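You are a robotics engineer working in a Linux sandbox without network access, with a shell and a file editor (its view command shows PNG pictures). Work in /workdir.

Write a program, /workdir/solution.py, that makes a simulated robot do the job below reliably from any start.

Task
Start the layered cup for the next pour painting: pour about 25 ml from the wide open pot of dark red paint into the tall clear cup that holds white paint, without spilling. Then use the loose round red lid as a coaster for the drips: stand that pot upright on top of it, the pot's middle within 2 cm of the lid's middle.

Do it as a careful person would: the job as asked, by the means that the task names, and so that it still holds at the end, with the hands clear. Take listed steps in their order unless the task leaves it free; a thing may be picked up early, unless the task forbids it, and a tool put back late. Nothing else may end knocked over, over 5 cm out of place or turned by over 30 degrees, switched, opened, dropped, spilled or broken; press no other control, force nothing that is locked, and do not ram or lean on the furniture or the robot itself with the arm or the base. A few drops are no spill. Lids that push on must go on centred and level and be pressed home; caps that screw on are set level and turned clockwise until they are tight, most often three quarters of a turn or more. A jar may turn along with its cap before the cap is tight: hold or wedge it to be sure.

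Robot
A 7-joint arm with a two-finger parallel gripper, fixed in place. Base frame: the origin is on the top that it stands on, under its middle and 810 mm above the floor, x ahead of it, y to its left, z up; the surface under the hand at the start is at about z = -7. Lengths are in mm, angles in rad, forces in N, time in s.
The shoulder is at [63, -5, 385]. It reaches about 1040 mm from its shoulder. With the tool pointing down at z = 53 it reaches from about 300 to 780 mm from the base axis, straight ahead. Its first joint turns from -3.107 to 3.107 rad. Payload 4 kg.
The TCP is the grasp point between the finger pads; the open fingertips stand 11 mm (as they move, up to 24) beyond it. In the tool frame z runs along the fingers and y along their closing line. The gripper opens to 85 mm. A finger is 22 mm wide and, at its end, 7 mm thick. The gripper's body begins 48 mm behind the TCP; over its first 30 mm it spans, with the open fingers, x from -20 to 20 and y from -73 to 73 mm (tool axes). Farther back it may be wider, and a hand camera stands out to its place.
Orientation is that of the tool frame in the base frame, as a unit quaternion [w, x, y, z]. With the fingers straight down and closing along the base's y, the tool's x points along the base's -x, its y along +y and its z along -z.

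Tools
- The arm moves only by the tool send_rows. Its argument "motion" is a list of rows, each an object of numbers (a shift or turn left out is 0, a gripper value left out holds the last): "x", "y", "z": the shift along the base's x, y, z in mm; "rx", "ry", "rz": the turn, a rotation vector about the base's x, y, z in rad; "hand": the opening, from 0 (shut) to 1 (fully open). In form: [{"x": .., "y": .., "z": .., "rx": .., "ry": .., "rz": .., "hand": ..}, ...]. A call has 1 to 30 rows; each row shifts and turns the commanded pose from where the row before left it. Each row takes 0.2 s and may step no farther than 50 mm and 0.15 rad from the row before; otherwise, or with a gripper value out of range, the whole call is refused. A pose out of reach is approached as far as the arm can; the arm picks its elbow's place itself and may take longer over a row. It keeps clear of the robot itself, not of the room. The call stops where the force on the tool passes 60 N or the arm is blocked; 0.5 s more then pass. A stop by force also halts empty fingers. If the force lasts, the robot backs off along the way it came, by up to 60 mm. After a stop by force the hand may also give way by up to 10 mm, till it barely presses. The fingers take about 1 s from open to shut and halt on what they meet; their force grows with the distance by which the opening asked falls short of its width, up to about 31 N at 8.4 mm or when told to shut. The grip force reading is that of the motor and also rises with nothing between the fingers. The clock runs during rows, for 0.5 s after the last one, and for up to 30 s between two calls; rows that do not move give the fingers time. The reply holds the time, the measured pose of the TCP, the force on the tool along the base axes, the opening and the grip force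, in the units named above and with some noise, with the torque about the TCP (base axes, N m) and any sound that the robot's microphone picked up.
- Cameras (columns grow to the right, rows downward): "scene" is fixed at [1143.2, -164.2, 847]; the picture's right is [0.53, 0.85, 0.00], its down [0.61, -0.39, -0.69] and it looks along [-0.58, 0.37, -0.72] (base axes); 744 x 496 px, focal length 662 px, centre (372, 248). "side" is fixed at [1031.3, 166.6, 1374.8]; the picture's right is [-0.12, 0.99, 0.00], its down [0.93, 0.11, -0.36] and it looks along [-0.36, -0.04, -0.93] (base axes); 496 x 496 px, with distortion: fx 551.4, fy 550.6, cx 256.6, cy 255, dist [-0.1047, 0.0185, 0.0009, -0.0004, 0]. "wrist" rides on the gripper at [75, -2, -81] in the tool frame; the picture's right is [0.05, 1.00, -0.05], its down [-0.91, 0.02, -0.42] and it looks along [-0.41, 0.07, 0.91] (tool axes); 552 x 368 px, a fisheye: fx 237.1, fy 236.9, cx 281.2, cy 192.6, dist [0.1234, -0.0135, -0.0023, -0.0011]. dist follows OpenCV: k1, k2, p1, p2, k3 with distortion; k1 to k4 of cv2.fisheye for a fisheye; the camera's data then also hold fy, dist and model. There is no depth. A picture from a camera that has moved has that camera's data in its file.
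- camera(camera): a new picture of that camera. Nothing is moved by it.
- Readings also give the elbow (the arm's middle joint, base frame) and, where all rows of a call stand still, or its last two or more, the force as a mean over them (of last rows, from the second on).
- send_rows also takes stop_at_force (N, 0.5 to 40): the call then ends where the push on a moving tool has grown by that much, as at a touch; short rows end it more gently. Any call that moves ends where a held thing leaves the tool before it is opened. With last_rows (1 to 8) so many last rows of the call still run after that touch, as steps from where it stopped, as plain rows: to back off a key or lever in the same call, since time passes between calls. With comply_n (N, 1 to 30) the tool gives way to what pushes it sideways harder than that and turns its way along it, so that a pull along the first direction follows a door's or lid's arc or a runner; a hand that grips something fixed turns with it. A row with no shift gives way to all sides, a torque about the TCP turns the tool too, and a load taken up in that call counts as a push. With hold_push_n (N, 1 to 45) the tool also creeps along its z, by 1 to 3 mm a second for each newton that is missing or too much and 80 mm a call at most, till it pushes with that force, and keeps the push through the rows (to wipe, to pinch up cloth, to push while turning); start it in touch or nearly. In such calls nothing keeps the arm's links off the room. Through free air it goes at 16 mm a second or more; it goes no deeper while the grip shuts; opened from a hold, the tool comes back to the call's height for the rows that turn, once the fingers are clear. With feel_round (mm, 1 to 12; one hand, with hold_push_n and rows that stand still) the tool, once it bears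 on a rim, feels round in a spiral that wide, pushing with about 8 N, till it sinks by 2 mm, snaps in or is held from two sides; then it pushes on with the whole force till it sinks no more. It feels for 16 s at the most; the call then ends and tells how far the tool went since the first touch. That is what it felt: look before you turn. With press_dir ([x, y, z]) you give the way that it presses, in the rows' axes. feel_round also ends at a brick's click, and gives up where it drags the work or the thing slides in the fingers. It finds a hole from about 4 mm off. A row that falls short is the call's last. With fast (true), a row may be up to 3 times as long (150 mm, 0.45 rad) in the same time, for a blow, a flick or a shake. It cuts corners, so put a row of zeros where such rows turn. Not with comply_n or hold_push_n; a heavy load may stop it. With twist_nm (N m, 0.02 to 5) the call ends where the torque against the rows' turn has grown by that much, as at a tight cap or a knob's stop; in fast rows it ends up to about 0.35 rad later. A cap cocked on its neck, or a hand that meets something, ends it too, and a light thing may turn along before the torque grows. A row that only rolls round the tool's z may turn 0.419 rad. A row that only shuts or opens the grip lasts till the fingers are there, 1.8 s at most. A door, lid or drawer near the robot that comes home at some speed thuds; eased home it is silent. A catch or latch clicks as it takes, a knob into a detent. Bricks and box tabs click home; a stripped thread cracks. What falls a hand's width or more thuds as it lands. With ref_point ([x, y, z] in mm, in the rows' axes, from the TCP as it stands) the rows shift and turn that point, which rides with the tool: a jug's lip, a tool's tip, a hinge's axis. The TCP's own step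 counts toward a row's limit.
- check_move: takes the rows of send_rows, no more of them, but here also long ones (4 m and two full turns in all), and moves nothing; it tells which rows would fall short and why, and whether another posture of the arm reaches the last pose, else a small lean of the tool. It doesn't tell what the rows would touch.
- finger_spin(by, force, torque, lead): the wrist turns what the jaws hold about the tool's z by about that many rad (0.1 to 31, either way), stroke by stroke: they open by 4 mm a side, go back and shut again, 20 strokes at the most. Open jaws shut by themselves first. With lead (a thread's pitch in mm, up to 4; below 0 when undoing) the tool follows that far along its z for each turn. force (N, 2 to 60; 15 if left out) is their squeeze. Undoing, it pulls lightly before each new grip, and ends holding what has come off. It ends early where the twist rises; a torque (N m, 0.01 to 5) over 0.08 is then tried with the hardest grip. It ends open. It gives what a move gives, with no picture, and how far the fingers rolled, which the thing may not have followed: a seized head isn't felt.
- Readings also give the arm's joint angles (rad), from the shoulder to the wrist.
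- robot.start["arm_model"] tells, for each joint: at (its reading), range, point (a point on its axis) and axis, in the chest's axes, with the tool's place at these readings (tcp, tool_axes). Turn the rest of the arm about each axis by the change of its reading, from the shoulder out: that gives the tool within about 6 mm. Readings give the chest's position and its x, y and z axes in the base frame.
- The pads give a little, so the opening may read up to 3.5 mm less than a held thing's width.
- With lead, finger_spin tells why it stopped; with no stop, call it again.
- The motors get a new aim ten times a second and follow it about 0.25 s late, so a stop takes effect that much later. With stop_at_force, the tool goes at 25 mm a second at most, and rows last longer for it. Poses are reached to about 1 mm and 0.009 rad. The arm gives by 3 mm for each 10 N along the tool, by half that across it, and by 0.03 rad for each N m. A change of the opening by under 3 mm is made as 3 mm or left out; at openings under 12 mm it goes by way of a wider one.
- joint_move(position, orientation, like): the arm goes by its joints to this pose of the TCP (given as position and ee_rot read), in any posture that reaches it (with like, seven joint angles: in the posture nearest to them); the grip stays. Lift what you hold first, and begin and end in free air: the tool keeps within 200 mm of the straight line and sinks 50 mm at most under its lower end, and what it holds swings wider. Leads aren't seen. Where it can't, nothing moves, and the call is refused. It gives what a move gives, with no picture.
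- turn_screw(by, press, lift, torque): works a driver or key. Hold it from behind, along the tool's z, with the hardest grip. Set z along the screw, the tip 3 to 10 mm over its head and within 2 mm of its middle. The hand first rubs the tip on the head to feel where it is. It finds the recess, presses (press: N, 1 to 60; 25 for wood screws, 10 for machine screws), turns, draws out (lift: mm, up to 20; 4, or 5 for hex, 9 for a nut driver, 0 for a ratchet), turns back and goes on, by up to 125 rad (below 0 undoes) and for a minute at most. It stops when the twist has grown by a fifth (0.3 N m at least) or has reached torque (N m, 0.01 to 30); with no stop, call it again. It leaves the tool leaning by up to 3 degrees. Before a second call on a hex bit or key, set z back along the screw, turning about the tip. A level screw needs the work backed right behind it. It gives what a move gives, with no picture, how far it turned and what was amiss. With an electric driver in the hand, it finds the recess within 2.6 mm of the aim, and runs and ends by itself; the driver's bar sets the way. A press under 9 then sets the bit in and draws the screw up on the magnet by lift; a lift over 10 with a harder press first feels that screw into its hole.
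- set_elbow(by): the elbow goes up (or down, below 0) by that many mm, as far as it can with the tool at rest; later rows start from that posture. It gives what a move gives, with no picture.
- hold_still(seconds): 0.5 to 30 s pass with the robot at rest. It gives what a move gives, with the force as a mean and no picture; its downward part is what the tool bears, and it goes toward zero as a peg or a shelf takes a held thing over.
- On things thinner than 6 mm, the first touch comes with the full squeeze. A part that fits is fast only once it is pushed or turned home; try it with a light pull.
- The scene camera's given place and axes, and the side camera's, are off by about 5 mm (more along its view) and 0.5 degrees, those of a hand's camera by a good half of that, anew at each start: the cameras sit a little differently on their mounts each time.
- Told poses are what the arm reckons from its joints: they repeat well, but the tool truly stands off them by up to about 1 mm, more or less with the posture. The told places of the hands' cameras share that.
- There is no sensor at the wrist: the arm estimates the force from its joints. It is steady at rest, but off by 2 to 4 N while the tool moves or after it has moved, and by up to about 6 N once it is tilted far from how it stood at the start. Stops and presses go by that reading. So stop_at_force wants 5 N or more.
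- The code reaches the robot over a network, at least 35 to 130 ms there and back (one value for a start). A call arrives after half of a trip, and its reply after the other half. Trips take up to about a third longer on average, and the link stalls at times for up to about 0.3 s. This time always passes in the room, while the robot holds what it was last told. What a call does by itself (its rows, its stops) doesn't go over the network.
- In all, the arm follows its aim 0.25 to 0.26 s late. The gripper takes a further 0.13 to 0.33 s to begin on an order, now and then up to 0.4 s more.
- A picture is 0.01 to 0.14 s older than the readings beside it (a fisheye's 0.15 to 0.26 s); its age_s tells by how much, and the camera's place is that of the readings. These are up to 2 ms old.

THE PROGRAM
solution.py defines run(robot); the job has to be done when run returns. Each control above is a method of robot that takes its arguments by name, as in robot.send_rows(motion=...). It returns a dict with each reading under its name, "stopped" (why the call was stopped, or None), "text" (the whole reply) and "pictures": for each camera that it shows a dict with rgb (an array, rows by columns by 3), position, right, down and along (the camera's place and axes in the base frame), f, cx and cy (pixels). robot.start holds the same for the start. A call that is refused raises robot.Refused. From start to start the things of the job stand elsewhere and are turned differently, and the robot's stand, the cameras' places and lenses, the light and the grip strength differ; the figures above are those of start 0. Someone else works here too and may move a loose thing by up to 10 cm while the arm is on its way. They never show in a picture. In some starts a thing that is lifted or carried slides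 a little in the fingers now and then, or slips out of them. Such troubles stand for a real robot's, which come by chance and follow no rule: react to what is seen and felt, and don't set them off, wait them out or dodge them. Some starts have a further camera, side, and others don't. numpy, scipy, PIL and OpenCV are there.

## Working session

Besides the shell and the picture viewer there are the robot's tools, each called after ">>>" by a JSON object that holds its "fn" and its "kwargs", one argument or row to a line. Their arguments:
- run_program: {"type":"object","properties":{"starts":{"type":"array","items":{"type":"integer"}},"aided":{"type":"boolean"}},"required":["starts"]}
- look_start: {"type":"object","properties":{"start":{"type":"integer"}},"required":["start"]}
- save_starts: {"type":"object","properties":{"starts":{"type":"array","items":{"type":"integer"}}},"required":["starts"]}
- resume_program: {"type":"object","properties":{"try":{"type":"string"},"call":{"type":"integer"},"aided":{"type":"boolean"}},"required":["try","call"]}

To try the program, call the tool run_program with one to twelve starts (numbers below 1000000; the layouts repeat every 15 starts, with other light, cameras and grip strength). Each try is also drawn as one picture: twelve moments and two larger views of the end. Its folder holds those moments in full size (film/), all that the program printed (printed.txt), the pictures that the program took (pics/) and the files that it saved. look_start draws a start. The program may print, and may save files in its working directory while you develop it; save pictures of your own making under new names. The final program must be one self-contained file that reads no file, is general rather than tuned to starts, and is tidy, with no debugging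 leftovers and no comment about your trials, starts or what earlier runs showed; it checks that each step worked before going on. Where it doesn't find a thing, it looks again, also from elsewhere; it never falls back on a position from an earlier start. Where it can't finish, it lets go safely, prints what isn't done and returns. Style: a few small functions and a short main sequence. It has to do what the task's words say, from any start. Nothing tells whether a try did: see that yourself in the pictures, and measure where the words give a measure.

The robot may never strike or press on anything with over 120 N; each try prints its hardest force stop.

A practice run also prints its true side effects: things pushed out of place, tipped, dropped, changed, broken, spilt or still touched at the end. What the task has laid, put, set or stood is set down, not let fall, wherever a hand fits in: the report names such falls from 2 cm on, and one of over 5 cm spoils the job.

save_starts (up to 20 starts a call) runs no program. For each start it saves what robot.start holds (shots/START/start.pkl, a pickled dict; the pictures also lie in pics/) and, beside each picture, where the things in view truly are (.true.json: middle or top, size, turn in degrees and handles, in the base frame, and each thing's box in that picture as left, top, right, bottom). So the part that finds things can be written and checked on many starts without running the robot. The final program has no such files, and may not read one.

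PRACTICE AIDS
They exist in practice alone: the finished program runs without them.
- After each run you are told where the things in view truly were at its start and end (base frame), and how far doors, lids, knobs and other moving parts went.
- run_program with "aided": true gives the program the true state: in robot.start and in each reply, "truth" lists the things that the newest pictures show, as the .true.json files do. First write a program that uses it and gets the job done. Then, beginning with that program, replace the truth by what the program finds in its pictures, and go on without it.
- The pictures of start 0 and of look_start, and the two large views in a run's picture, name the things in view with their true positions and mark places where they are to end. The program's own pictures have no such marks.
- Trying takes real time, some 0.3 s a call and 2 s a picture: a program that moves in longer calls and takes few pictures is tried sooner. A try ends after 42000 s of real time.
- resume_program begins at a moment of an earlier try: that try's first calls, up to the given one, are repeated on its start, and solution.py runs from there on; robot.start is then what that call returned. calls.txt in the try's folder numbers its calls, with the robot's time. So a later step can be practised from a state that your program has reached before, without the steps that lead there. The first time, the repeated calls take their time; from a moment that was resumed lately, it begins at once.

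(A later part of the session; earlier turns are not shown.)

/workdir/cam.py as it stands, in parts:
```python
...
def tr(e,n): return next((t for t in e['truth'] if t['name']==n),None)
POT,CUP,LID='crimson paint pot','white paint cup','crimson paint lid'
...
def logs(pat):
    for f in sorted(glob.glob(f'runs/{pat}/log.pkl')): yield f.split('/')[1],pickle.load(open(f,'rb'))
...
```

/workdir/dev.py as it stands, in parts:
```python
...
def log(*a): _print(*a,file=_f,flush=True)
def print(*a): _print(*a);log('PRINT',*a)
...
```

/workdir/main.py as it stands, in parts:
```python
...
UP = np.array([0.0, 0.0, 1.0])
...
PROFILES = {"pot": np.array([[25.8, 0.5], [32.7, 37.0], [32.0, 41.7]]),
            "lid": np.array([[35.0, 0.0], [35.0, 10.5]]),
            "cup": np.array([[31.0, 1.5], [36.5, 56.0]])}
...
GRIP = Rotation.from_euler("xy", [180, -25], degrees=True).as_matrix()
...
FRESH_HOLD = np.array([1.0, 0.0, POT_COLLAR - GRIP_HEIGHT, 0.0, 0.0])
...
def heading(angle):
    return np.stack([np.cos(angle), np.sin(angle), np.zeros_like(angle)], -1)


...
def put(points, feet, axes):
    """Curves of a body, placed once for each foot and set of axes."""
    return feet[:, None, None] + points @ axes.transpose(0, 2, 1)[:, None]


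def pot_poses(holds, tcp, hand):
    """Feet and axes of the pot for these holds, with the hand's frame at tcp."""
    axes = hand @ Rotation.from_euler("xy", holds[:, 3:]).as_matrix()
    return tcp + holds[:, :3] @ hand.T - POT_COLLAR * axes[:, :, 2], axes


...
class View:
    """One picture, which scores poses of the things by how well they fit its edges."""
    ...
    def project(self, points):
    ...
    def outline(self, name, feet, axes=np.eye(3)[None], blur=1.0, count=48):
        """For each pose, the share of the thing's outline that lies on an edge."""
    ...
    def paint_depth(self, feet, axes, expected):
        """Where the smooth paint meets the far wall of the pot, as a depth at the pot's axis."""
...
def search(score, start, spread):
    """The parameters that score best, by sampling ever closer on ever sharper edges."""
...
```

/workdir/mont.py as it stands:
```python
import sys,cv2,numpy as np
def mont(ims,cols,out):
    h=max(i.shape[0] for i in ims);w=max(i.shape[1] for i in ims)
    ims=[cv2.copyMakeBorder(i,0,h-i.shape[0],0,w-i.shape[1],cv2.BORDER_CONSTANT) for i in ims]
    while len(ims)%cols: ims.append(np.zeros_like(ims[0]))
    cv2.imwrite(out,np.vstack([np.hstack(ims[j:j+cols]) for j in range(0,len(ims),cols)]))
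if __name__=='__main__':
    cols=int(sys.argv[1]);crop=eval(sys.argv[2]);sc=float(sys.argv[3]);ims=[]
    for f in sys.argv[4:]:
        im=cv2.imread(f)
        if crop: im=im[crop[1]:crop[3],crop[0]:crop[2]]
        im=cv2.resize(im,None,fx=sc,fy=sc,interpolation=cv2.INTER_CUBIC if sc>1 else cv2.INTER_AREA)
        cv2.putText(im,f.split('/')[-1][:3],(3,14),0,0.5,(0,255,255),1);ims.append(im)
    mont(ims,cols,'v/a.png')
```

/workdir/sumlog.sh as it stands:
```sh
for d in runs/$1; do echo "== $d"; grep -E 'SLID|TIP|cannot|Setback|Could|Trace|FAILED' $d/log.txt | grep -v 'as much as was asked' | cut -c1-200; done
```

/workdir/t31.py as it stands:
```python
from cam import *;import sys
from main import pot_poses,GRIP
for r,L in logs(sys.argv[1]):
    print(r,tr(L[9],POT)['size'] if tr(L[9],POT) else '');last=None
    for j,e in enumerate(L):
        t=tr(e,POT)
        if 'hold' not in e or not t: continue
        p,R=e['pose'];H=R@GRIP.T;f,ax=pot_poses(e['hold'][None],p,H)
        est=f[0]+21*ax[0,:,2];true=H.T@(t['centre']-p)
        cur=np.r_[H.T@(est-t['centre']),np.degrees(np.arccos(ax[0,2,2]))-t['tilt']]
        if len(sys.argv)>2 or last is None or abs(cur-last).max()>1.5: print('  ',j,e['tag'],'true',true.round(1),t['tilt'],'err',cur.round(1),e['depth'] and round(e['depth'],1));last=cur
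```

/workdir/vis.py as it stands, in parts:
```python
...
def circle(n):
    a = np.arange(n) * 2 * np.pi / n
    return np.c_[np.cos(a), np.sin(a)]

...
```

```bash
cd /workdir && bash sumlog.sh '017*'; python t31.py '017*'
```

```text
== runs/017_start0
watch 14 bring_to_cup 61.7 [ 2.31 -1.41 13.56] [-2.33 -0.56] SLID True [26.9]
TIP 46.8 goal 18.3 [26.8 28.4 28.5 28.7 26.9]
TIPPED True [18.5 18.4 18.4] missing 0.3
watch 24 inspect 96.6 [ 4.72 -1.3  14.68] [-2.45  8.23] SLID False [22.1]
== runs/017_start10
TIP 45.2 goal 19.2 [28.5 27.9 28.4 30.  30.  30. ]
TIPPED True [18.9 18.6 18.6] missing -1.6
== runs/017_start16
watch 10 pick_up 53.2 [-1.24  1.16 14.47] [-0.99 -2.36] SLID True [29.2]
TIP 45.6 goal 19.0 [28.9 29.2]
TIPPED True [19.4 19.3 19. ] missing 0.7
watch 25 inspect 101.0 [-0.86  1.23 20.7 ] [-1.99 -5.6 ] SLID True [19.9]
== runs/017_start2
watch 9 pick_up 43.2 [ -1.8    0.52 -20.18] [-1.33  1.54] SLID False [27.7]
PRINT Setback: the pot slid in the fingers
watch 15 pick_up 75.7 [  0.85   0.48 -12.12] [-1.9   1.45] SLID False [27.7]
PRINT Setback: the pot slid in the fingers
watch 21 pick_up 107.5 [2.19 0.55 5.94] [-0.83 -0.26] SLID True [28.]
TIP 47.6 goal 17.8 [28.]
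TIPPED True [17.5 17.4 17.1] missing -1.1
== runs/017_start3
watch 14 bring_to_cup 60.1 [ 3.54  1.9  11.93] [1.58 0.1 ] SLID True [27.4]
TIP 47.0 goal 18.2 [28.3 28.2 28.7 28.7 27.4]
TIPPED True [18.3 19.  18.5] missing 0.8
watch 25 inspect 91.7 [ 3.36  1.88 16.34] [ 2.12 -1.5 ] SLID True [18.9]
== runs/017_start30
TIP 46.6 goal 18.4 [28.4 28.6 28.9 27.9 28.2 29.7]
TIPPED True [19.5 18.1 18.6] missing 0.5
== runs/017_start32
TIP 47.9 goal 17.7 [27.9 27.6 27.8 27.2 29.8 30.2]
watch 19 tip 79.0 [-6.84  2.51 17.95] [ 1.11 -2.73] SLID True [19.1]
TIPPED True [20.1 20.3 19.3] missing 6.1
watch 24 inspect 98.8 [-7.25  2.42 20.81] [ 0.59 -1.49] SLID True [17.4]
== runs/017_start33
TIP 48.4 goal 17.4 [27.7 27.2 27.5 27.5 27.7 28.1]
TIPPED True [16.7 16.7 16.8] missing -1.6
== runs/017_start34
TIP 46.7 goal 18.3 [28.1 28.5 28.5 28.6 28.1 28.4]
TIPPED True [19.3 19.2 19. ] missing 2.1
== runs/017_start5
watch 12 inspect 57.7 [-1.68 -0.56 17.87] [ 0.82 -3.39] SLID True [28.5]
TIP 47.2 goal 18.1 [28.1 28.2 28.5]
TIPPED True [17.1 17.4 17.2] missing -2.1
watch 25 inspect 98.1 [-2.08 -0.59 21.81] [ 2.25 -8.91] SLID False [17.8]
== runs/017_start6
watch 14 bring_to_cup 65.8 [-3.35 -1.02 11.52] [-3.22 -3.16] SLID True [29.9]
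TIP 44.3 goal 19.7 [28.7 29.  30.1 29.7 29.9]
TIPPED True [23.7 21.9 22.6] missing 7.3
TIP 47.2 goal 19.7 [23.7 21.9 22.6]
watch 23 tip 93.5 [-6.39 -0.17 15.5 ] [-2.   -4.37] SLID True [22.6]
TIPPED False [20.2 19.8 20. ] missing 0.6
== runs/017_start9
watch 9 pick_up 48.2 [  1.63   2.2  -18.6 ] [-1.78  2.89] SLID False [28.5]
PRINT Setback: the pot slid in the fingers
TIP 47.7 goal 17.8 [28.4 28.3 28.  27.9 27.8 27.6]
watch 21 tip 102.5 [ 1.82  1.87 13.74] [-0.31 -0.18] SLID True [27.6]
TIPPED False [18.7 18.8 18.9] missing 2.5
TIP 47.7 goal 17.8 [18.7 18.8 18.9]
TIPPED True [17.3 17.1 17.1] missing -1.6
watch 36 stand_on_lid 154.1 [ 1.51  1.79 18.57] [-1.76 -3.17] SLID True [18.2]
017_start0 [64.0, 62.0, 42.0]
   9 pick_up true [ 5.1 -0.4 -2.7] 0 err [-3.6 -0.4 -2.4  0.1] 28.4
   13 bring_to_cup true [ 5.9 -1.9 -1.2] 3 err [-4.4  1.1 -3.9 -2.8] 26.9
   14 bring_to_cup true [ 6.3 -2.  -1.2] 11 err [-3.8 -0.1 -2.2  0.8] 26.9
   24 inspect true [ 4.6 -1.5 -0.2] 15 err [-2.3 -0.5 -2.  -6. ] 22.1
   25 stand_on_lid true [ 4.7 -1.6  0.2] 7 err [-2.7 -0.2 -2.5 -4.2] 19.8
017_start10 [64.0, 62.0, 42.0]
   9 pick_up true [ 1.  -0.2 -5.9] 0 err [ 1.   1.5 -0.1  0.1] 27.9
   12 inspect true [-0.5 -0.8 -5.3] 2 err [ 2.5  2.1 -0.7 -1.8] 30.0
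017_start16 [64.0, 62.0, 42.0]
   9 pick_up true [ 3.  -0.4 -3. ] 1 err [-2.3  1.4 -2.9 -0.8] 29.2
   25 inspect true [1.5 0.1 7.1] 2 err [-0.7  0.5 -3.3  2.4] 19.9
   26 stand_on_lid true [1.4 0.  6.6] 2 err [-0.5  0.5 -2.6  0.4] 21.0
017_start2 [64.0, 62.0, 42.0]
   9 pick_up true [ -2.1  -0.4 -33.7] 0 err [-0.1  0.5 -3.5  2.1] 27.7
   15 pick_up true [  0.3  -0.6 -26.1] 2 err [ 0.1  0.5 -3.   0.2] 27.7
   24 inspect true [ 2.4 -0.1 -8.7] 0 err [-0.6  0.4 -2.6  1.8] 28.0
   25 bring_to_cup true [ 2.  -0.6 -8.3] 2 err [-0.4  1.  -3.2 -1.1] 28.0
   26 bring_to_cup true [ 1.6 -1.  -8.4] 3 err [-0.1  1.4 -3.2 -2.7] 28.0
   33 tip true [ 2.  -0.4 -9. ] 5 err [-1.   0.9 -2.9 -4.5] 17.4
017_start3 [64.0, 62.0, 42.0]
   9 pick_up true [ 4.5  0.6 -1.5] 1 err [-2.4  0.9 -5.1 -0.9] 28.2
   25 inspect true [6.  0.9 4.3] 2 err [-2.2  1.7 -4.9  0.8] 18.9
   26 stand_on_lid true [5.7 1.  4. ] 3 err [-2.1  1.5 -4.5 -0.7] 20.0
017_start30 [64.0, 62.0, 42.0]
   9 pick_up true [ 3.2 -0.2 -6.5] 0 err [-1.1 -0.3 -0.5  0.2] 28.6
017_start32 [64.0, 62.0, 42.0]
   9 pick_up true [-1.5 -0.4 -7. ] 0 err [0.8 3.  1.6 0.1] 27.6
   12 inspect true [-2.6  0.5 -6.8] 2 err [ 2.   2.   1.4 -1.9] 27.2
   15 tip true [-3.4  1.1 -6.6] 48 err [ 2.8  1.4  1.2 -0.2] 30.2
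   19 tip true [-7.8  0.9 -0.2] 18 err [1.8 1.9 1.1 2. ] 19.1
   20 tip true [-7.3  1.  -0.4] 4 err [ 1.5  1.8  1.5 -3. ] 20.1
   24 inspect true [-8.5 -0.4  3.5] 2 err [ 1.7  3.   0.3 -0.9] 17.4
   25 stand_on_lid true [-8.9  0.4  3.7] 0 err [ 2.   2.2 -0.1  0.6] 18.2
017_start33 [64.0, 62.0, 42.0]
   9 pick_up true [-0.8  0.7 -6.4] 0 err [ 0.9 -0.7 -0.2  0.1] 27.2
   26 stand_on_lid true [-2.5  2.2 -6.3] 0 err [ 2.5 -2.2 -0.3  0.1] 17.5
017_start34 [64.0, 62.0, 42.0]
   9 pick_up true [ 4.2  0.3 -2.7] 0 err [-2.8 -4.1 -4.3  0.1] 28.5
017_start5 [64.0, 62.0, 42.0]
   9 pick_up true [ 0.1 -0.3 -6.7] 1 err [ 0.4 -0.1 -0.3 -0.9] 28.2
   10 pick_up true [ 1.   0.2 -4.4] 3 err [-0.5 -0.6 -2.6 -2.9] 28.5
   12 inspect true [-0.8  1.   1.8] 4 err [ 0.1 -1.4 -0.9 -0.5] 28.5
   25 inspect true [-1.3 -0.8  5.9] 1 err [ 1.9  0.8 -0.9  4. ] 17.8
   26 stand_on_lid true [-1.5 -0.6  5.7] 5 err [ 2.2  0.5 -0.6 -2.9] 19.4
017_start6 [64.0, 62.0, 42.0]
   9 pick_up true [-3.2 -0.1 -5. ] 1 err [ 2.3 -0.5 -3.1 -0.7] 29.0
   15 tip true [-4.9 -0.9 -2.5] 41 err [ 2.5 -1.1 -3.   3.4] 29.9
   20 tip true [-5.2 -1.9 -2.3] 6 err [ 2.7  0.4 -2.9 -2.7] 23.7
   23 tip true [-7.4 -0.1  1.3] 46 err [ 2.3 -0.7 -2.7  2.4] 22.6
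   25 tip true [-7.1 -0.9  1.2] 3 err [ 2.   0.  -2.9 -0.5] 20.2
017_start9 [64.0, 62.0, 42.0]
   9 pick_up true [  0.3   0.1 -33.7] 0 err [ 0.5  1.6 -1.9  3.5] 28.5
   15 pick_up true [ 0.2  0.  -4.3] 1 err [ 1.2  2.  -1.4 -0.5] 28.3
   35 inspect true [ 1.  -0.5 -2.1] 1 err [ 1.2  1.8 -1.   1. ] 18.3
```

```bash
cd /workdir && cat > t41.py <<'E'
from cam import logs,tr,foot,POT,CUP,LID,pickle,glob
from main import *
import sys
from multiprocessing import Pool
np.set_printoptions(precision=1,suppress=True,linewidth=220)
def one(fn):
    L=pickle.load(open(fn,'rb'));r=fn.split('/')[1]
    g=max(j for j,e in enumerate(L[:-1]) if 'hold' not in e and e['tag']=='pick_up' and 'hold' in L[j+1])
    h=FRESH_HOLD;O=[]
    for j in range(g,len(L)-3):
        e=L[j];v=View(e['pic']);p,R=e['pose'];H=R@GRIP.T;t=tr(e,POT)
        sc=lambda t,b:v.outline('pot',*pot_poses(t,p,H),b)
        h,f=search(sc,h,[2,1.5,2,1e-5,1e-5]);s,f2=search(sc,np.r_[h[:3],O[-1]['s'][3:] if O else [0,0]],[3,1.5,3,.03,.07])
        tip=np.degrees(np.arctan2(-H[2,0],H[2,2]))
        O.append(dict(j=j,tag=e['tag'],h=h,f=f,s=s,f2=f2,true=H.T@(t['centre']-p),tilt=t['tilt'],tip=tip,d=v.paint_depth(*pot_poses(h[None],p,H),None) if abs(tip)<30 else 0))
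    return r,O
if __name__=='__main__':
    pickle.dump(dict(Pool(2).map(one,sorted(glob.glob('runs/01[347]*/log.pkl')))),open('holds.pkl','wb'))
E
OMP_NUM_THREADS=1 OPENBLAS_NUM_THREADS=1 python t41.py; cat > t42.py <<'E'
from cam import *
np.set_printoptions(precision=1,suppress=True,linewidth=220)
for r,O in pickle.load(open('holds.pkl','rb')).items():
    k=next(i for i,o in enumerate(O) if abs(o['tip'])>35);o=O[k];tp=np.sign(o['tip'])*o['tilt']-o['tip']
    print(f"{r[2:]:10} tip{o['tip']:5.0f} pitch{tp:5.1f} dtrue",(O[k-1]['true']-O[0]['true']).round(1),'dxy',np.array([np.hypot(*(x['h']-O[0]['h'])[:2]) for x in O[1:k+2]]),'dz',np.array([(x['h']-O[0]['h'])[2] for x in O[1:k+2]]))
print()
for r,O in pickle.load(open('holds.pkl','rb')).items():
    k=next(i for i,o in enumerate(O) if abs(o['tip'])>35);o=O[k];tp=np.sign(o['tip'])*o['tilt']-o['tip']
    print(f"{r[2:]:10} pitch{tp:5.1f}",np.degrees([x['s'][4] for x in O[:k]]),np.array([x['d'] for x in O[:k]]),[x['tilt'] for x in O if x['tilt']>35][::2])
E
python t42.py
```

```text
3_start15  tip  -49 pitch -1.4 dtrue [-0.2  0.4  0.1] dxy [0.6 0.3 0.5 1.2 1.2 1.1 1.1 1.2] dz [-0.4 -0.2 -0.3 -0.1 -0.2 -0.4 -0.3 -0.6]
3_start18  tip   48 pitch  0.0 dtrue [ 0.9  0.1 -0.1] dxy [0.2 0.  0.2 0.1 0.4 0.1 0.2 0.3] dz [ 0.1 -0.3 -0.1 -0.5  0.1 -0.2  0.2  0.3]
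3_start19  tip   49 pitch  0.1 dtrue [ 0.5  0.7 -0.7] dxy [0.5 0.3 0.4 0.3 0.4 0.4 0.4 0.5] dz [-0.3 -0.4 -0.6 -0.8 -0.4 -0.4 -0.6 -0.7]
3_start24  tip  -47 pitch -0.2 dtrue [ 0.2 -0.6  0.1] dxy [0.2 0.2 0.3 0.4 0.5 0.6 0.3 0.3] dz [-0.1 -0.7  0.2  0.4  0.3  0.5 -0.2 -0.4]
4_start17  tip  -48 pitch  0.4 dtrue [ 0.5 -0.9 -0.9] dxy [0.4 0.5 0.5 0.3 0.2 0.5 0.2 0.3] dz [-0.  -0.3  0.  -0.2  0.  -0.1  0.2 -0.1]
4_start19  tip   48 pitch -0.3 dtrue [-0.2 -0.4 -0.3] dxy [0.2 0.4 0.5 0.5 0.5 0.3 0.6 0.6] dz [-0.1 -0.   0.3  0.1 -0.  -0.  -0.6 -0.2]
4_start20  tip   48 pitch  0.2 dtrue [ 0.3 -0.   0.1] dxy [0.3 0.4 0.7 0.6 0.3 0.6 0.8 0.6] dz [ 0.   0.  -0.3 -0.3 -0.2 -0.2 -0.7 -0.5]
4_start21  tip  -49 pitch -4.0 dtrue [-3.2 -1.5  2. ] dxy [0.2 3.1 2.9 2.6 3.1 3.  5.2 5.8] dz [0.3 1.5 1.8 1.9 1.5 1.9 4.2 4.4]
4_start22  tip  -48 pitch -0.1 dtrue [0.1 0.1 0.1] dxy [0.3 0.3 0.2 0.1 0.3 0.1 0.5 0.5] dz [-0.3 -0.  -0.2  0.3 -0.   0.5  0.1 -0.2]
4_start23  tip  -48 pitch  0.3 dtrue [-0.4  0.3 -0.1] dxy [0.4 0.7 0.3 0.4 0.  0.4 0.1 0.2] dz [ 0.1  0.1 -0.   0.   0.1  0.4  0.   0. ]
4_start25  tip  -49 pitch -0.1 dtrue [-0.5 -0.5 -0. ] dxy [0.3 0.3 0.3 0.4 0.3 0.8 0.3 0.4] dz [-0.3 -0.4 -0.1 -0.2  0.1 -0.  -0.1 -0.3]
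4_start26  tip  -42 pitch -3.1 dtrue [ 1.4  0.9 -6.1] dxy [0.3 0.2 0.8 0.7 0.8 0.8 2.1 1.8] dz [-9.  -9.3 -7.6 -7.7 -7.7 -7.8 -7.3 -7. ]
4_start27  tip   48 pitch  0.3 dtrue [0.1 0.5 1.1] dxy [0.2 0.3 0.3 0.3 0.2 0.4 0.3 0.2] dz [ 0.  -0.1 -0.3 -0.5 -0.2 -0.3 -0.4 -0.5]
4_start28  tip  -48 pitch  0.2 dtrue [ 0.5 -0.   1.3] dxy [0.5 0.3 0.2 0.1 0.2 0.3 0.2 0.1] dz [-0.   0.1  0.2  0.1  0.2 -0.1 -0.  -0.5]
4_start29  tip   49 pitch  0.2 dtrue [-0.7 -0.   0. ] dxy [0.2 0.1 0.2 0.2 0.4 0.3 0.1 0.1] dz [-0.1  0.1 -0.   0.1  0.3 -0.2 -0.2 -0.2]
4_start31  tip  -49 pitch -0.3 dtrue [-0.9 -0.3  1.1] dxy [0.4 0.2 0.4 0.4 0.6 0.6 0.2 0.2] dz [ 0.  -0.1 -0.3 -0.2 -0.1 -0.1  0.  -0.2]
7_start0   tip  -46 pitch  0.2 dtrue [ 1.3 -1.9  1.5] dxy [0.4 0.3 0.2 0.1 1.2 1.2 1.4 1.4] dz [-0.1 -0.3 -0.2 -0.1  1.6  1.6  0.9  0.8]
7_start10  tip  -45 pitch -1.8 dtrue [-0.6 -1.7  0.6] dxy [0.1 0.2 1.6 1.9 1.6 1.7 1.6 1.7] dz [ 0.1 -0.9  0.2 -0.4 -0.1  0.1  0.2  0.2]
7_start16  tip  -43 pitch -2.3 dtrue [-1.4 -0.3  4.4] dxy [0.1 1.8 1.9 2.1 2.1 1.6 2.1 2. ] dz [-0.2  3.   2.9  3.   2.9  2.7  3.2  3. ]
7_start2   tip  -51 pitch  0.4 dtrue [ 0.5 -0.6 -5.3] dxy [0.4 0.3 0.2 0.5 0.4 0.2 0.1 0.2] dz [-5.5 -5.3 -5.  -5.3 -5.3 -5.4 -5.  -5.1]
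7_start3   tip   47 pitch  1.2 dtrue [1.5 0.7 1.1] dxy [0.3 0.4 0.4 0.8 1.3 1.5 2.  1.8] dz [0.1 0.3 0.1 0.1 0.9 1.5 1.7 1.7]
7_start30  tip  -47 pitch -0.2 dtrue [-0.7  0.  -0.4] dxy [0.2 0.3 0.4 0.2 0.4 0.2 0.3 0.2] dz [-0.1  0.  -0.2  0.1 -0.3 -0.4 -0.8 -0.7]
7_start32  tip  -48 pitch -0.2 dtrue [-1.2  0.2  0.9] dxy [0.4 0.3 0.4 0.9 1.3 1.4 1.8 1.8] dz [-0.4 -0.5 -0.1  0.6  1.2  1.1  0.4  0.5]
7_start33  tip   48 pitch -0.2 dtrue [-0.1  0.6 -0.8] dxy [0.2 0.4 0.5 0.5 0.4 0.2 0.4 0.5] dz [-0.3 -0.4 -0.8 -0.4 -0.4 -0.6 -0.2 -0. ]
7_start34  tip   47 pitch  0.5 dtrue [-0.1 -0.6  0.1] dxy [0.1 0.1 0.9 0.9 0.5 0.9 0.3 0.2] dz [0.2 0.1 0.5 0.4 0.3 0.4 0.  0.4]
7_start5   tip   51 pitch -3.1 dtrue [-0.4  1.1  8. ] dxy [0.2 0.2 1.8 1.9 1.5 1.5 0.9 1.1] dz [0.1 0.6 6.9 7.2 6.9 6.9 6.6 6.6]
7_start6   tip  -41 pitch  0.1 dtrue [-2.4 -1.4  2.5] dxy [0.4 1.  1.  1.1 1.3 2.5 2.6 2.6] dz [0.5 1.  0.9 0.7 1.  1.8 2.1 2. ]
7_start9   tip  -48 pitch -0.9 dtrue [ 0.1  0.9 -0.2] dxy [0.3 0.5 0.2 0.3 0.4 0.3 0.5 0.6] dz [-0.1 -1.1 -0.3 -0.  -0.1 -0.2  2.3  2.2]

3_start15  pitch -1.4 [2.9 3.6 4.2 3.9 1.1 0.8 0. ] [28.3 28.4 28.7 28.5 26.8 28.4 27. ] [50, 50, 50, 53, 53]
3_start18  pitch  0.0 [ 0.9  0.7  0.2 -1.  -1.   0.1 -0.2] [28.6 28.7 28.3 28.4 28.3 28.5 28.3] [48, 48, 48]
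3_start19  pitch  0.1 [1.  1.3 1.1 1.3 1.  1.8 1.3] [28.5 28.6 28.5 28.8 28.5 28.6 28.6] [49, 49, 49]
3_start24  pitch -0.2 [ 1.1  0.6 -0.7  1.   1.6  1.4  1. ] [28.6 28.7 29.1 28.5 28.4 28.5 27.6] [47, 47]
4_start17  pitch  0.4 [0.9 0.8 0.4 1.2 1.3 1.3 1.4] [27.8 27.9 28.4 28.2 28.2 28.  28.3] [48, 48, 48]
4_start19  pitch -0.3 [1.9 1.6 2.  2.2 2.5 1.8 0.7] [28.1 28.  27.9 27.2 27.3 27.1 27.6] [48, 48, 48]
4_start20  pitch  0.2 [2.7 3.3 2.7 3.8 3.3 6.2 4.9] [28.2 28.3 28.2 28.4 28.4 28.3 28.1] [48, 48, 48]
4_start21  pitch -4.0 [ 0.8  0.2 -0.6 -0.9 -1.2 -1.1 -2.4] [28.7 28.8 27.3 27.  26.9 27.4 33.7] [53]
4_start22  pitch -0.1 [ 0.2 -0.1  1.8  1.6  3.1  1.8 -0.1] [28.6 28.4 28.1 28.5 28.1 28.3 28.4] [48, 48, 48]
4_start23  pitch  0.3 [0.4 0.2 0.5 0.6 1.  0.3 1. ] [28.4 28.3 28.5 28.3 28.2 28.3 29.2] [48, 48, 48]
4_start25  pitch -0.1 [ 0.9  0.1 -0.3  0.1 -0.3 -0.3 -0.3] [28.8 28.9 27.8 28.6 28.5 28.4 28.3] [49, 49, 49]
4_start26  pitch -3.1 [-0.9 -2.4 -3.9 -3.9 -4.4 -4.2 -4.2] [28.7 25.7 27.6 27.5 30.3 27.7 29.9] [45, 47, 47]
4_start27  pitch  0.3 [0.7 0.7 0.9 0.7 2.8 1.1 0.7] [27.7 27.6 27.8 28.2 28.5 28.4 28.3] [48, 48, 48]
4_start28  pitch  0.2 [-0.6 -0.9  0.1 -1.5 -2.6 -2.2 -0.8] [27.9 28.  28.3 28.  28.1 28.  28.1] [48, 48, 48]
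4_start29  pitch  0.2 [-1.4 -1.1  0.4 -0.5 -0.3  0.3 -1. ] [27.  27.3 27.7 27.6 28.3 27.9 28.1] [49, 49, 49]
4_start31  pitch -0.3 [1.1 1.2 1.5 1.3 1.3 0.3 1.2] [27.4 27.5 27.5 28.1 28.1 28.2 28.2] [49, 49, 49]
7_start0   pitch  0.2 [-0.6 -1.  -1.1 -0.9 -0.8 -0.2 -0.6] [26.7 28.7 28.6 27.1 28.8 28.  27.5] [46, 46]
7_start10  pitch -1.8 [ 2.5  2.5  1.5  0.3 -0.1  0.8  0.9] [28.5 28.6 28.2 27.4 27.3 27.4 27.4] [47, 47, 47]
7_start16  pitch -2.3 [ 0.3  0.2 -2.4 -2.4 -2.3 -2.9 -2.4] [27.  27.4 32.8 28.4 28.5 28.6 28.9] [45, 45, 45]
7_start2   pitch  0.4 [-1.2 -0.5  1.   6.7  6.4  6.3  6.3] [27.9 28.  28.3 28.4 28.3 27.9 27.3] [51, 51]
7_start3   pitch  1.2 [-0.7 -1.  -0.9 -1.3 -1.   0.2  0.1] [28.3 27.9 28.  28.2 28.2 28.3 28.2] [48, 48, 48]
7_start30  pitch -0.2 [1.8 1.6 1.7 2.1 1.6 2.8 1.7] [28.6 28.6 28.5 28.3 28.2 28.3 29.8] [47, 47, 47]
7_start32  pitch -0.2 [ 2.2  2.1  1.9  3.7 -0.1  0.2  0.5] [27.8 27.8 28.3 28.1 27.3 27.4 27.1] [48, 48]
7_start33  pitch -0.2 [-0.6 -1.  -0.9 -0.8 -1.3  0.4 -1.9] [27.7 27.8 27.8 28.1 28.  28.  28.4] [48, 48, 48]
7_start34  pitch  0.5 [ 0.1 -0.1 -0.2  0.4  0.5 -0.6  0.3] [28.1 28.2 28.3 27.8 27.6 27.4 28.1] [47, 47, 47]
7_start5   pitch -3.1 [ 1.3  1.4 -0.1 -2.7 -3.5 -4.  -4. ] [28.2 28.1 28.  27.  26.8 28.4 28.5] [48, 48, 48]
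7_start6   pitch  0.1 [ 0.3  0.3 -0.  -0.1 -0.4 -0.  -3.2] [28.6 28.5 28.  27.9 27.9 27.9 28.1] [41, 41, 46]
7_start9   pitch -0.9 [2.3 2.4 1.9 2.2 2.7 2.4 2.4] [28.2 28.4 28.1 27.4 27.5 27.3 28.3] [49, 49, 49]
```

```bash
cd /workdir && cat > t43.py <<'E'
from cam import *
np.set_printoptions(precision=1,suppress=True,linewidth=220)
for r,O in pickle.load(open('holds.pkl','rb')).items():
    K=[i for i,o in enumerate(O) if abs(o['tip'])>35];k=K[-1];o=O[k];T=[O[i]['tilt'] for i in K]
    t=abs(o['tip']) if abs(abs(o['tip'])-o['tilt'])<.6 else o['tilt']
    exp=np.interp(t,[30,48,66],[28,17.6,8])
    print(f"{r[2:]:10} {t*np.sign(o['tip']):5.1f} n{len(K)} exp {exp:.1f} err",np.array([x['d']-exp for x in O[k+1:]]),[x['tilt'] for x in O[k+1:]])
E
python t43.py
```

```text
3_start15  -53.0 n10 exp 14.9 err [20.  21.  21.   2.4 -2.8 -2.9  3. ] [19, 14, 14, 14, 9, 9, 7]
3_start18   48.0 n5 exp 17.6 err [-6.2  0.8  0.9  0.8  0.9  0.7  0.8] [17, 1, 1, 1, 1, 2, 2]
3_start19   48.9 n5 exp 17.1 err [-3.5  2.   2.   1.1  1.5  1.3  1. ] [17, 0, 0, 0, 0, 0, 0]
3_start24  -46.8 n4 exp 18.3 err [16.4 -0.8  1.3 -1.   1.5  1.6  1.8] [17, 1, 1, 1, 1, 1, 1]
4_start17  -48.4 n5 exp 17.4 err [17.3  0.6  0.5  0.8  1.8  1.6  2. ] [17, 0, 0, 0, 0, 0, 0]
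4_start19   48.3 n5 exp 17.4 err [-0.4 -0.7 -0.7 -0.6  0.2 -0.  -0.4] [17, 0, 0, 0, 0, 0, 0]
4_start20   47.8 n5 exp 17.7 err [ 0.3  1.2  1.5  1.7 15.7 15.7 15.8] [17, 0, 0, 0, 0, 0, 0]
4_start21  -53.0 n1 exp 14.9 err [2.7 2.7 2.6 2.6 1.4 1.6 1.7] [16, 4, 4, 4, 1, 1, 2]
4_start22  -47.9 n5 exp 17.6 err [ 0.3  0.1  0.7 -0.2  1.3  1.4  1.4] [17, 0, 0, 0, 0, 0, 0]
4_start23  -48.4 n5 exp 17.4 err [17.6 -0.1  1.9  1.9 10.8 10.7 10.5] [17, 0, 0, 0, 0, 0, 0]
4_start25  -48.9 n5 exp 17.1 err [18.5 -0.1 -0.5 -0.3  0.6  1.1  1.4] [17, 0, 0, 0, 0, 0, 0]
4_start26  -47.0 n6 exp 18.2 err [16.1  1.3  1.9  1.4  0.2  0.2 -0.6] [20, 10, 10, 10, 7, 7, 5]
4_start27   47.7 n5 exp 17.8 err [-0.5 -0.4 -0.5 -0.4 -0.5 -0.5 -1.5] [17, 0, 0, 0, 0, 0, 0]
4_start28  -48.2 n5 exp 17.5 err [17.4  0.5  0.9  0.8  1.8  1.9  1.9] [17, 2, 2, 2, 2, 2, 2]
4_start29   48.8 n5 exp 17.2 err [-0.7 -0.4 -0.6 -0.4 -0.3 -0.3 -0.8] [18, 0, 0, 0, 0, 0, 0]
4_start31  -48.7 n5 exp 17.2 err [-0.4  1.3  1.3  1.2  0.3  0.4  0.5] [17, 1, 1, 1, 1, 1, 1]
7_start0   -46.2 n4 exp 18.6 err [16.7 -0.2 -0.2 -0.2  4.3  4.1  1.5] [17, 10, 10, 10, 15, 15, 7]
7_start10  -47.0 n5 exp 18.2 err [ 0.7  0.1 -0.2  0.   1.5  1.9  2.1] [19, 2, 2, 2, 2, 2, 2]
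7_start16  -45.0 n5 exp 19.3 err [16.6 -0.2  0.5  0.9 16.6 15.  16.6] [17, 2, 2, 2, 1, 2, 2]
7_start2   -51.4 n4 exp 15.8 err [16.6  1.9  1.8  1.7  1.5  2.   2. ] [20, 4, 5, 5, 6, 6, 6]
7_start3    48.0 n5 exp 17.6 err [ 0.1  1.1  1.1  0.7  1.  18.3  2.1] [18, 1, 1, 1, 1, 2, 3]
7_start30  -46.6 n5 exp 18.4 err [16.7 -0.2 -0.1 -0.2  0.5  0.1  0.1] [17, 11, 11, 11, 0, 0, 0]
7_start32  -47.8 n4 exp 17.7 err [ 2.1  2.7  2.4  2.5 -0.1 -0.  -0.9] [18, 4, 4, 4, 1, 2, 0]
7_start33   48.2 n5 exp 17.5 err [-1.3  0.2  0.1  0.1  0.5  0.7  0.6] [17, 0, 0, 0, 0, 0, 0]
7_start34   46.5 n5 exp 18.4 err [-0.3 -0.4 -0.3 -0.  -0.   0.5  0.2] [17, 0, 0, 0, 0, 0, 0]
7_start5    48.0 n5 exp 17.6 err [-1.7 -1.6 -0.6 -0.7 17.6 17.5  0.5] [17, 2, 2, 2, 1, 1, 5]
7_start6   -46.0 n5 exp 18.8 err [ 1.5 16.7 16.6 16.6 16.4 16.2 16.2] [15, 3, 3, 3, 3, 3, 3]
7_start9   -49.0 n5 exp 17.1 err [17.4  0.  -0.4 -0.2  1.6  1.6  1.1] [18, 1, 1, 1, 1, 1, 1]
```

```bash
cd /workdir && cat > t44.py <<'E'
from cam import logs,tr,warp,POT,pickle
from main import *
from mont import mont
import sys
HO=pickle.load(open('holds.pkl','rb'));ims=[]
for r,i in eval(sys.argv[1]):
    o=HO[r][i];e=pickle.load(open(f'runs/{r}/log.pkl','rb'))[o['j']];v=View(e['pic']);p,R=e['pose'];H=R@GRIP.T
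    c=v.project(pot_poses(o['h'][None],p,H)[0]+H[:,2]*40)[0];x0,y0=int(c.real)-100,min(int(c.imag)-100,168)
    for img in (e['pic']['rgb'][...,::-1],np.dstack([((v.rgb[...,0]-v.rgb[...,1])*350+50).clip(0,255).astype('uint8')]*3)):
        im=cv2.resize(img[y0:y0+200,x0:x0+200],None,fx=2.5,fy=2.5,interpolation=cv2.INTER_CUBIC)
        for h,col in((o['h'],(0,255,0)),(o['s'],(0,255,255))):
            P=PROFILES['pot'][1:];U=v.project(put(P[:,0,None,None]*heading(np.arange(48)*np.pi/24)+P[:,1,None,None]*UP,*pot_poses(h[None],p,H)))[0]
            U=np.where(abs(U[0]-c)>abs(U[1]-c),U[0],U[1])
            for u in U: cv2.circle(im,(round((u.real-x0+.5)*2.5-.5),round((u.imag-y0+.5)*2.5-.5)),1,col,-1)
        ims.append(im)
mont(ims,4,'v/a.png')
E
python t44.py "[('017_start2',4),('014_start20',5),('017_start6',6),('014_start26',4)]"
```

```text
(no output)
```

View /workdir/v/a.png

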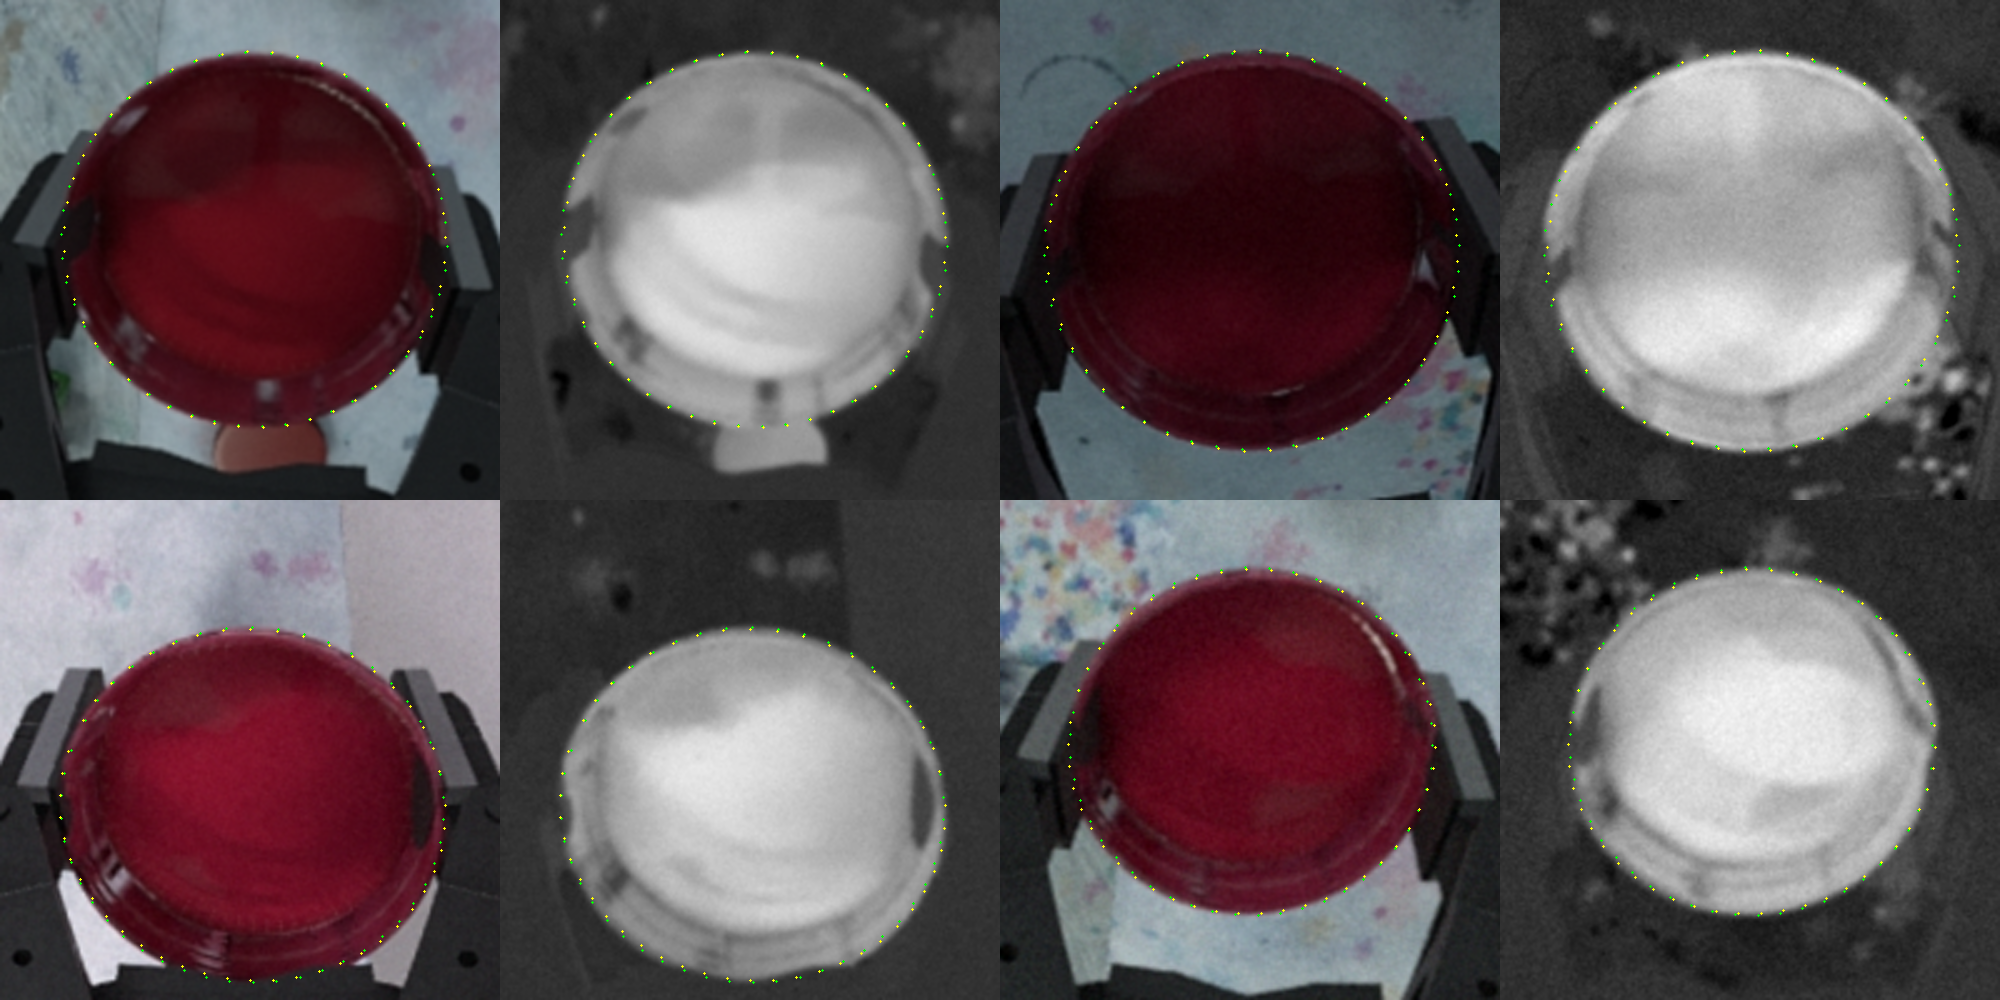

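```bash
cd /workdir && cat > t45.py <<'E'
from cam import *
np.set_printoptions(precision=2,suppress=True,linewidth=220)
D=[];F=[]
for r,O in pickle.load(open('holds.pkl','rb')).items():
    seg=[[O[0]]]
    for a,b in zip(O,O[1:]):
        if np.linalg.norm(a['h']-b['h'])>1.5: seg.append([])
        seg[-1].append(b)
    F+=[o['f'] for o in seg[0]]
    for s in seg[1:]:
        T=[np.sign(o['tip'])*o['tilt']-o['tip'] for o in s if abs(o['tip'])>13];E=[np.degrees(o['s'][4]) for o in s if abs(o['tip'])<30]
        if T and E: D.append((np.mean(T),np.median(E),np.degrees(O[0]['s'][4]),*(s[0]['h']-O[0]['h'])[[0,2]]));print(r,np.array(D[-1]))
    T=[np.sign(o['tip'])*o['tilt']-o['tip'] for o in seg[0] if abs(o['tip'])>13]
    if T and abs(np.mean(T))>.8: print(r,'undetected',np.mean(T))
D=np.array(D);print('min fits',np.sort(F)[:8])
for k in (0,.4,.5,.6,.7,.8,1): print(k,[np.sqrt(np.mean((D[:,0]-k*(D[:,1]-b))**2)).round(2) for b in (0,.8,D[:,2])])
E
python t45.py
```

```text
013_start15 [-1.5   1.03  2.86 -1.16 -0.14]
014_start21 [-3.97 -4.75  0.79 -5.21  4.21]
014_start26 [-3.29 -1.19 -0.9  -1.83 -7.31]
017_start0 [ 0.18 -0.56 -0.6   1.06  1.57]
017_start10 [-1.81  0.78  2.54 -1.54  0.16]
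017_start16 [-2.32 -2.29  0.27 -1.8   2.99]
017_start2 [ 0.51  6.36 -1.17  0.34 -5.46]
017_start3 [ 1.2   0.23 -0.72  1.03  0.89]
017_start32 [-0.71 -2.8   2.17 -6.21  5.48]
017_start5 [-3.2  -3.96  1.33 -1.75  6.91]
017_start6 [-2.05 -4.45  0.34 -5.38  5.85]
017_start9 [-0.92 -0.2   2.27  0.45  2.25]
min fits [0.63 0.63 0.64 0.64 0.64 0.64 0.64 0.65]
0 [np.float64(2.14), np.float64(2.14), np.float64(2.14)]
0.4 [np.float64(1.62), np.float64(1.42), np.float64(1.48)]
0.5 [np.float64(1.61), np.float64(1.4), np.float64(1.54)]
0.6 [np.float64(1.67), np.float64(1.47), np.float64(1.69)]
0.7 [np.float64(1.78), np.float64(1.6), np.float64(1.9)]
0.8 [np.float64(1.93), np.float64(1.8), np.float64(2.17)]
1 [np.float64(2.33), np.float64(2.29), np.float64(2.79)]
```

```bash
cd /workdir && cat > t46.py <<'E'
from cam import *;import sys
n=0
for r,L in logs(sys.argv[1]):
    n+=1;first={};held=False
    for j,e in enumerate([x for x in L if x['tag']=='start']+L):
        if e['tag'] in('gripped','xgripped') or 'hold' in e: held=True
        for t in e['truth']:
            if t['name'] in('bottle cap','stir stick','mixing cup','small measuring cup') or (held and t['name']==POT) or 'centre' not in t: continue
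            p=first.setdefault(t['name'],t['centre']);d=np.linalg.norm(np.subtract(p,t['centre']))
            if 8<d<130: print(r,j,e['tag'],t['name'],p,t['centre']);first[t['name']]=t['centre']
print(n)
E
python t46.py '01[0123457]*' | awk '{k=$4$5$6; if(c[k]++<2) print}' | head -20
```

```text
011_start10 18 tilt25 white paint cup [484.0, 429.0, 43.0] [499.0, 445.0, 43.0]
011_start16 13 tilt25 white paint cup [689.0, -480.0, 44.0] [727.0, -518.0, 44.0]
48
```

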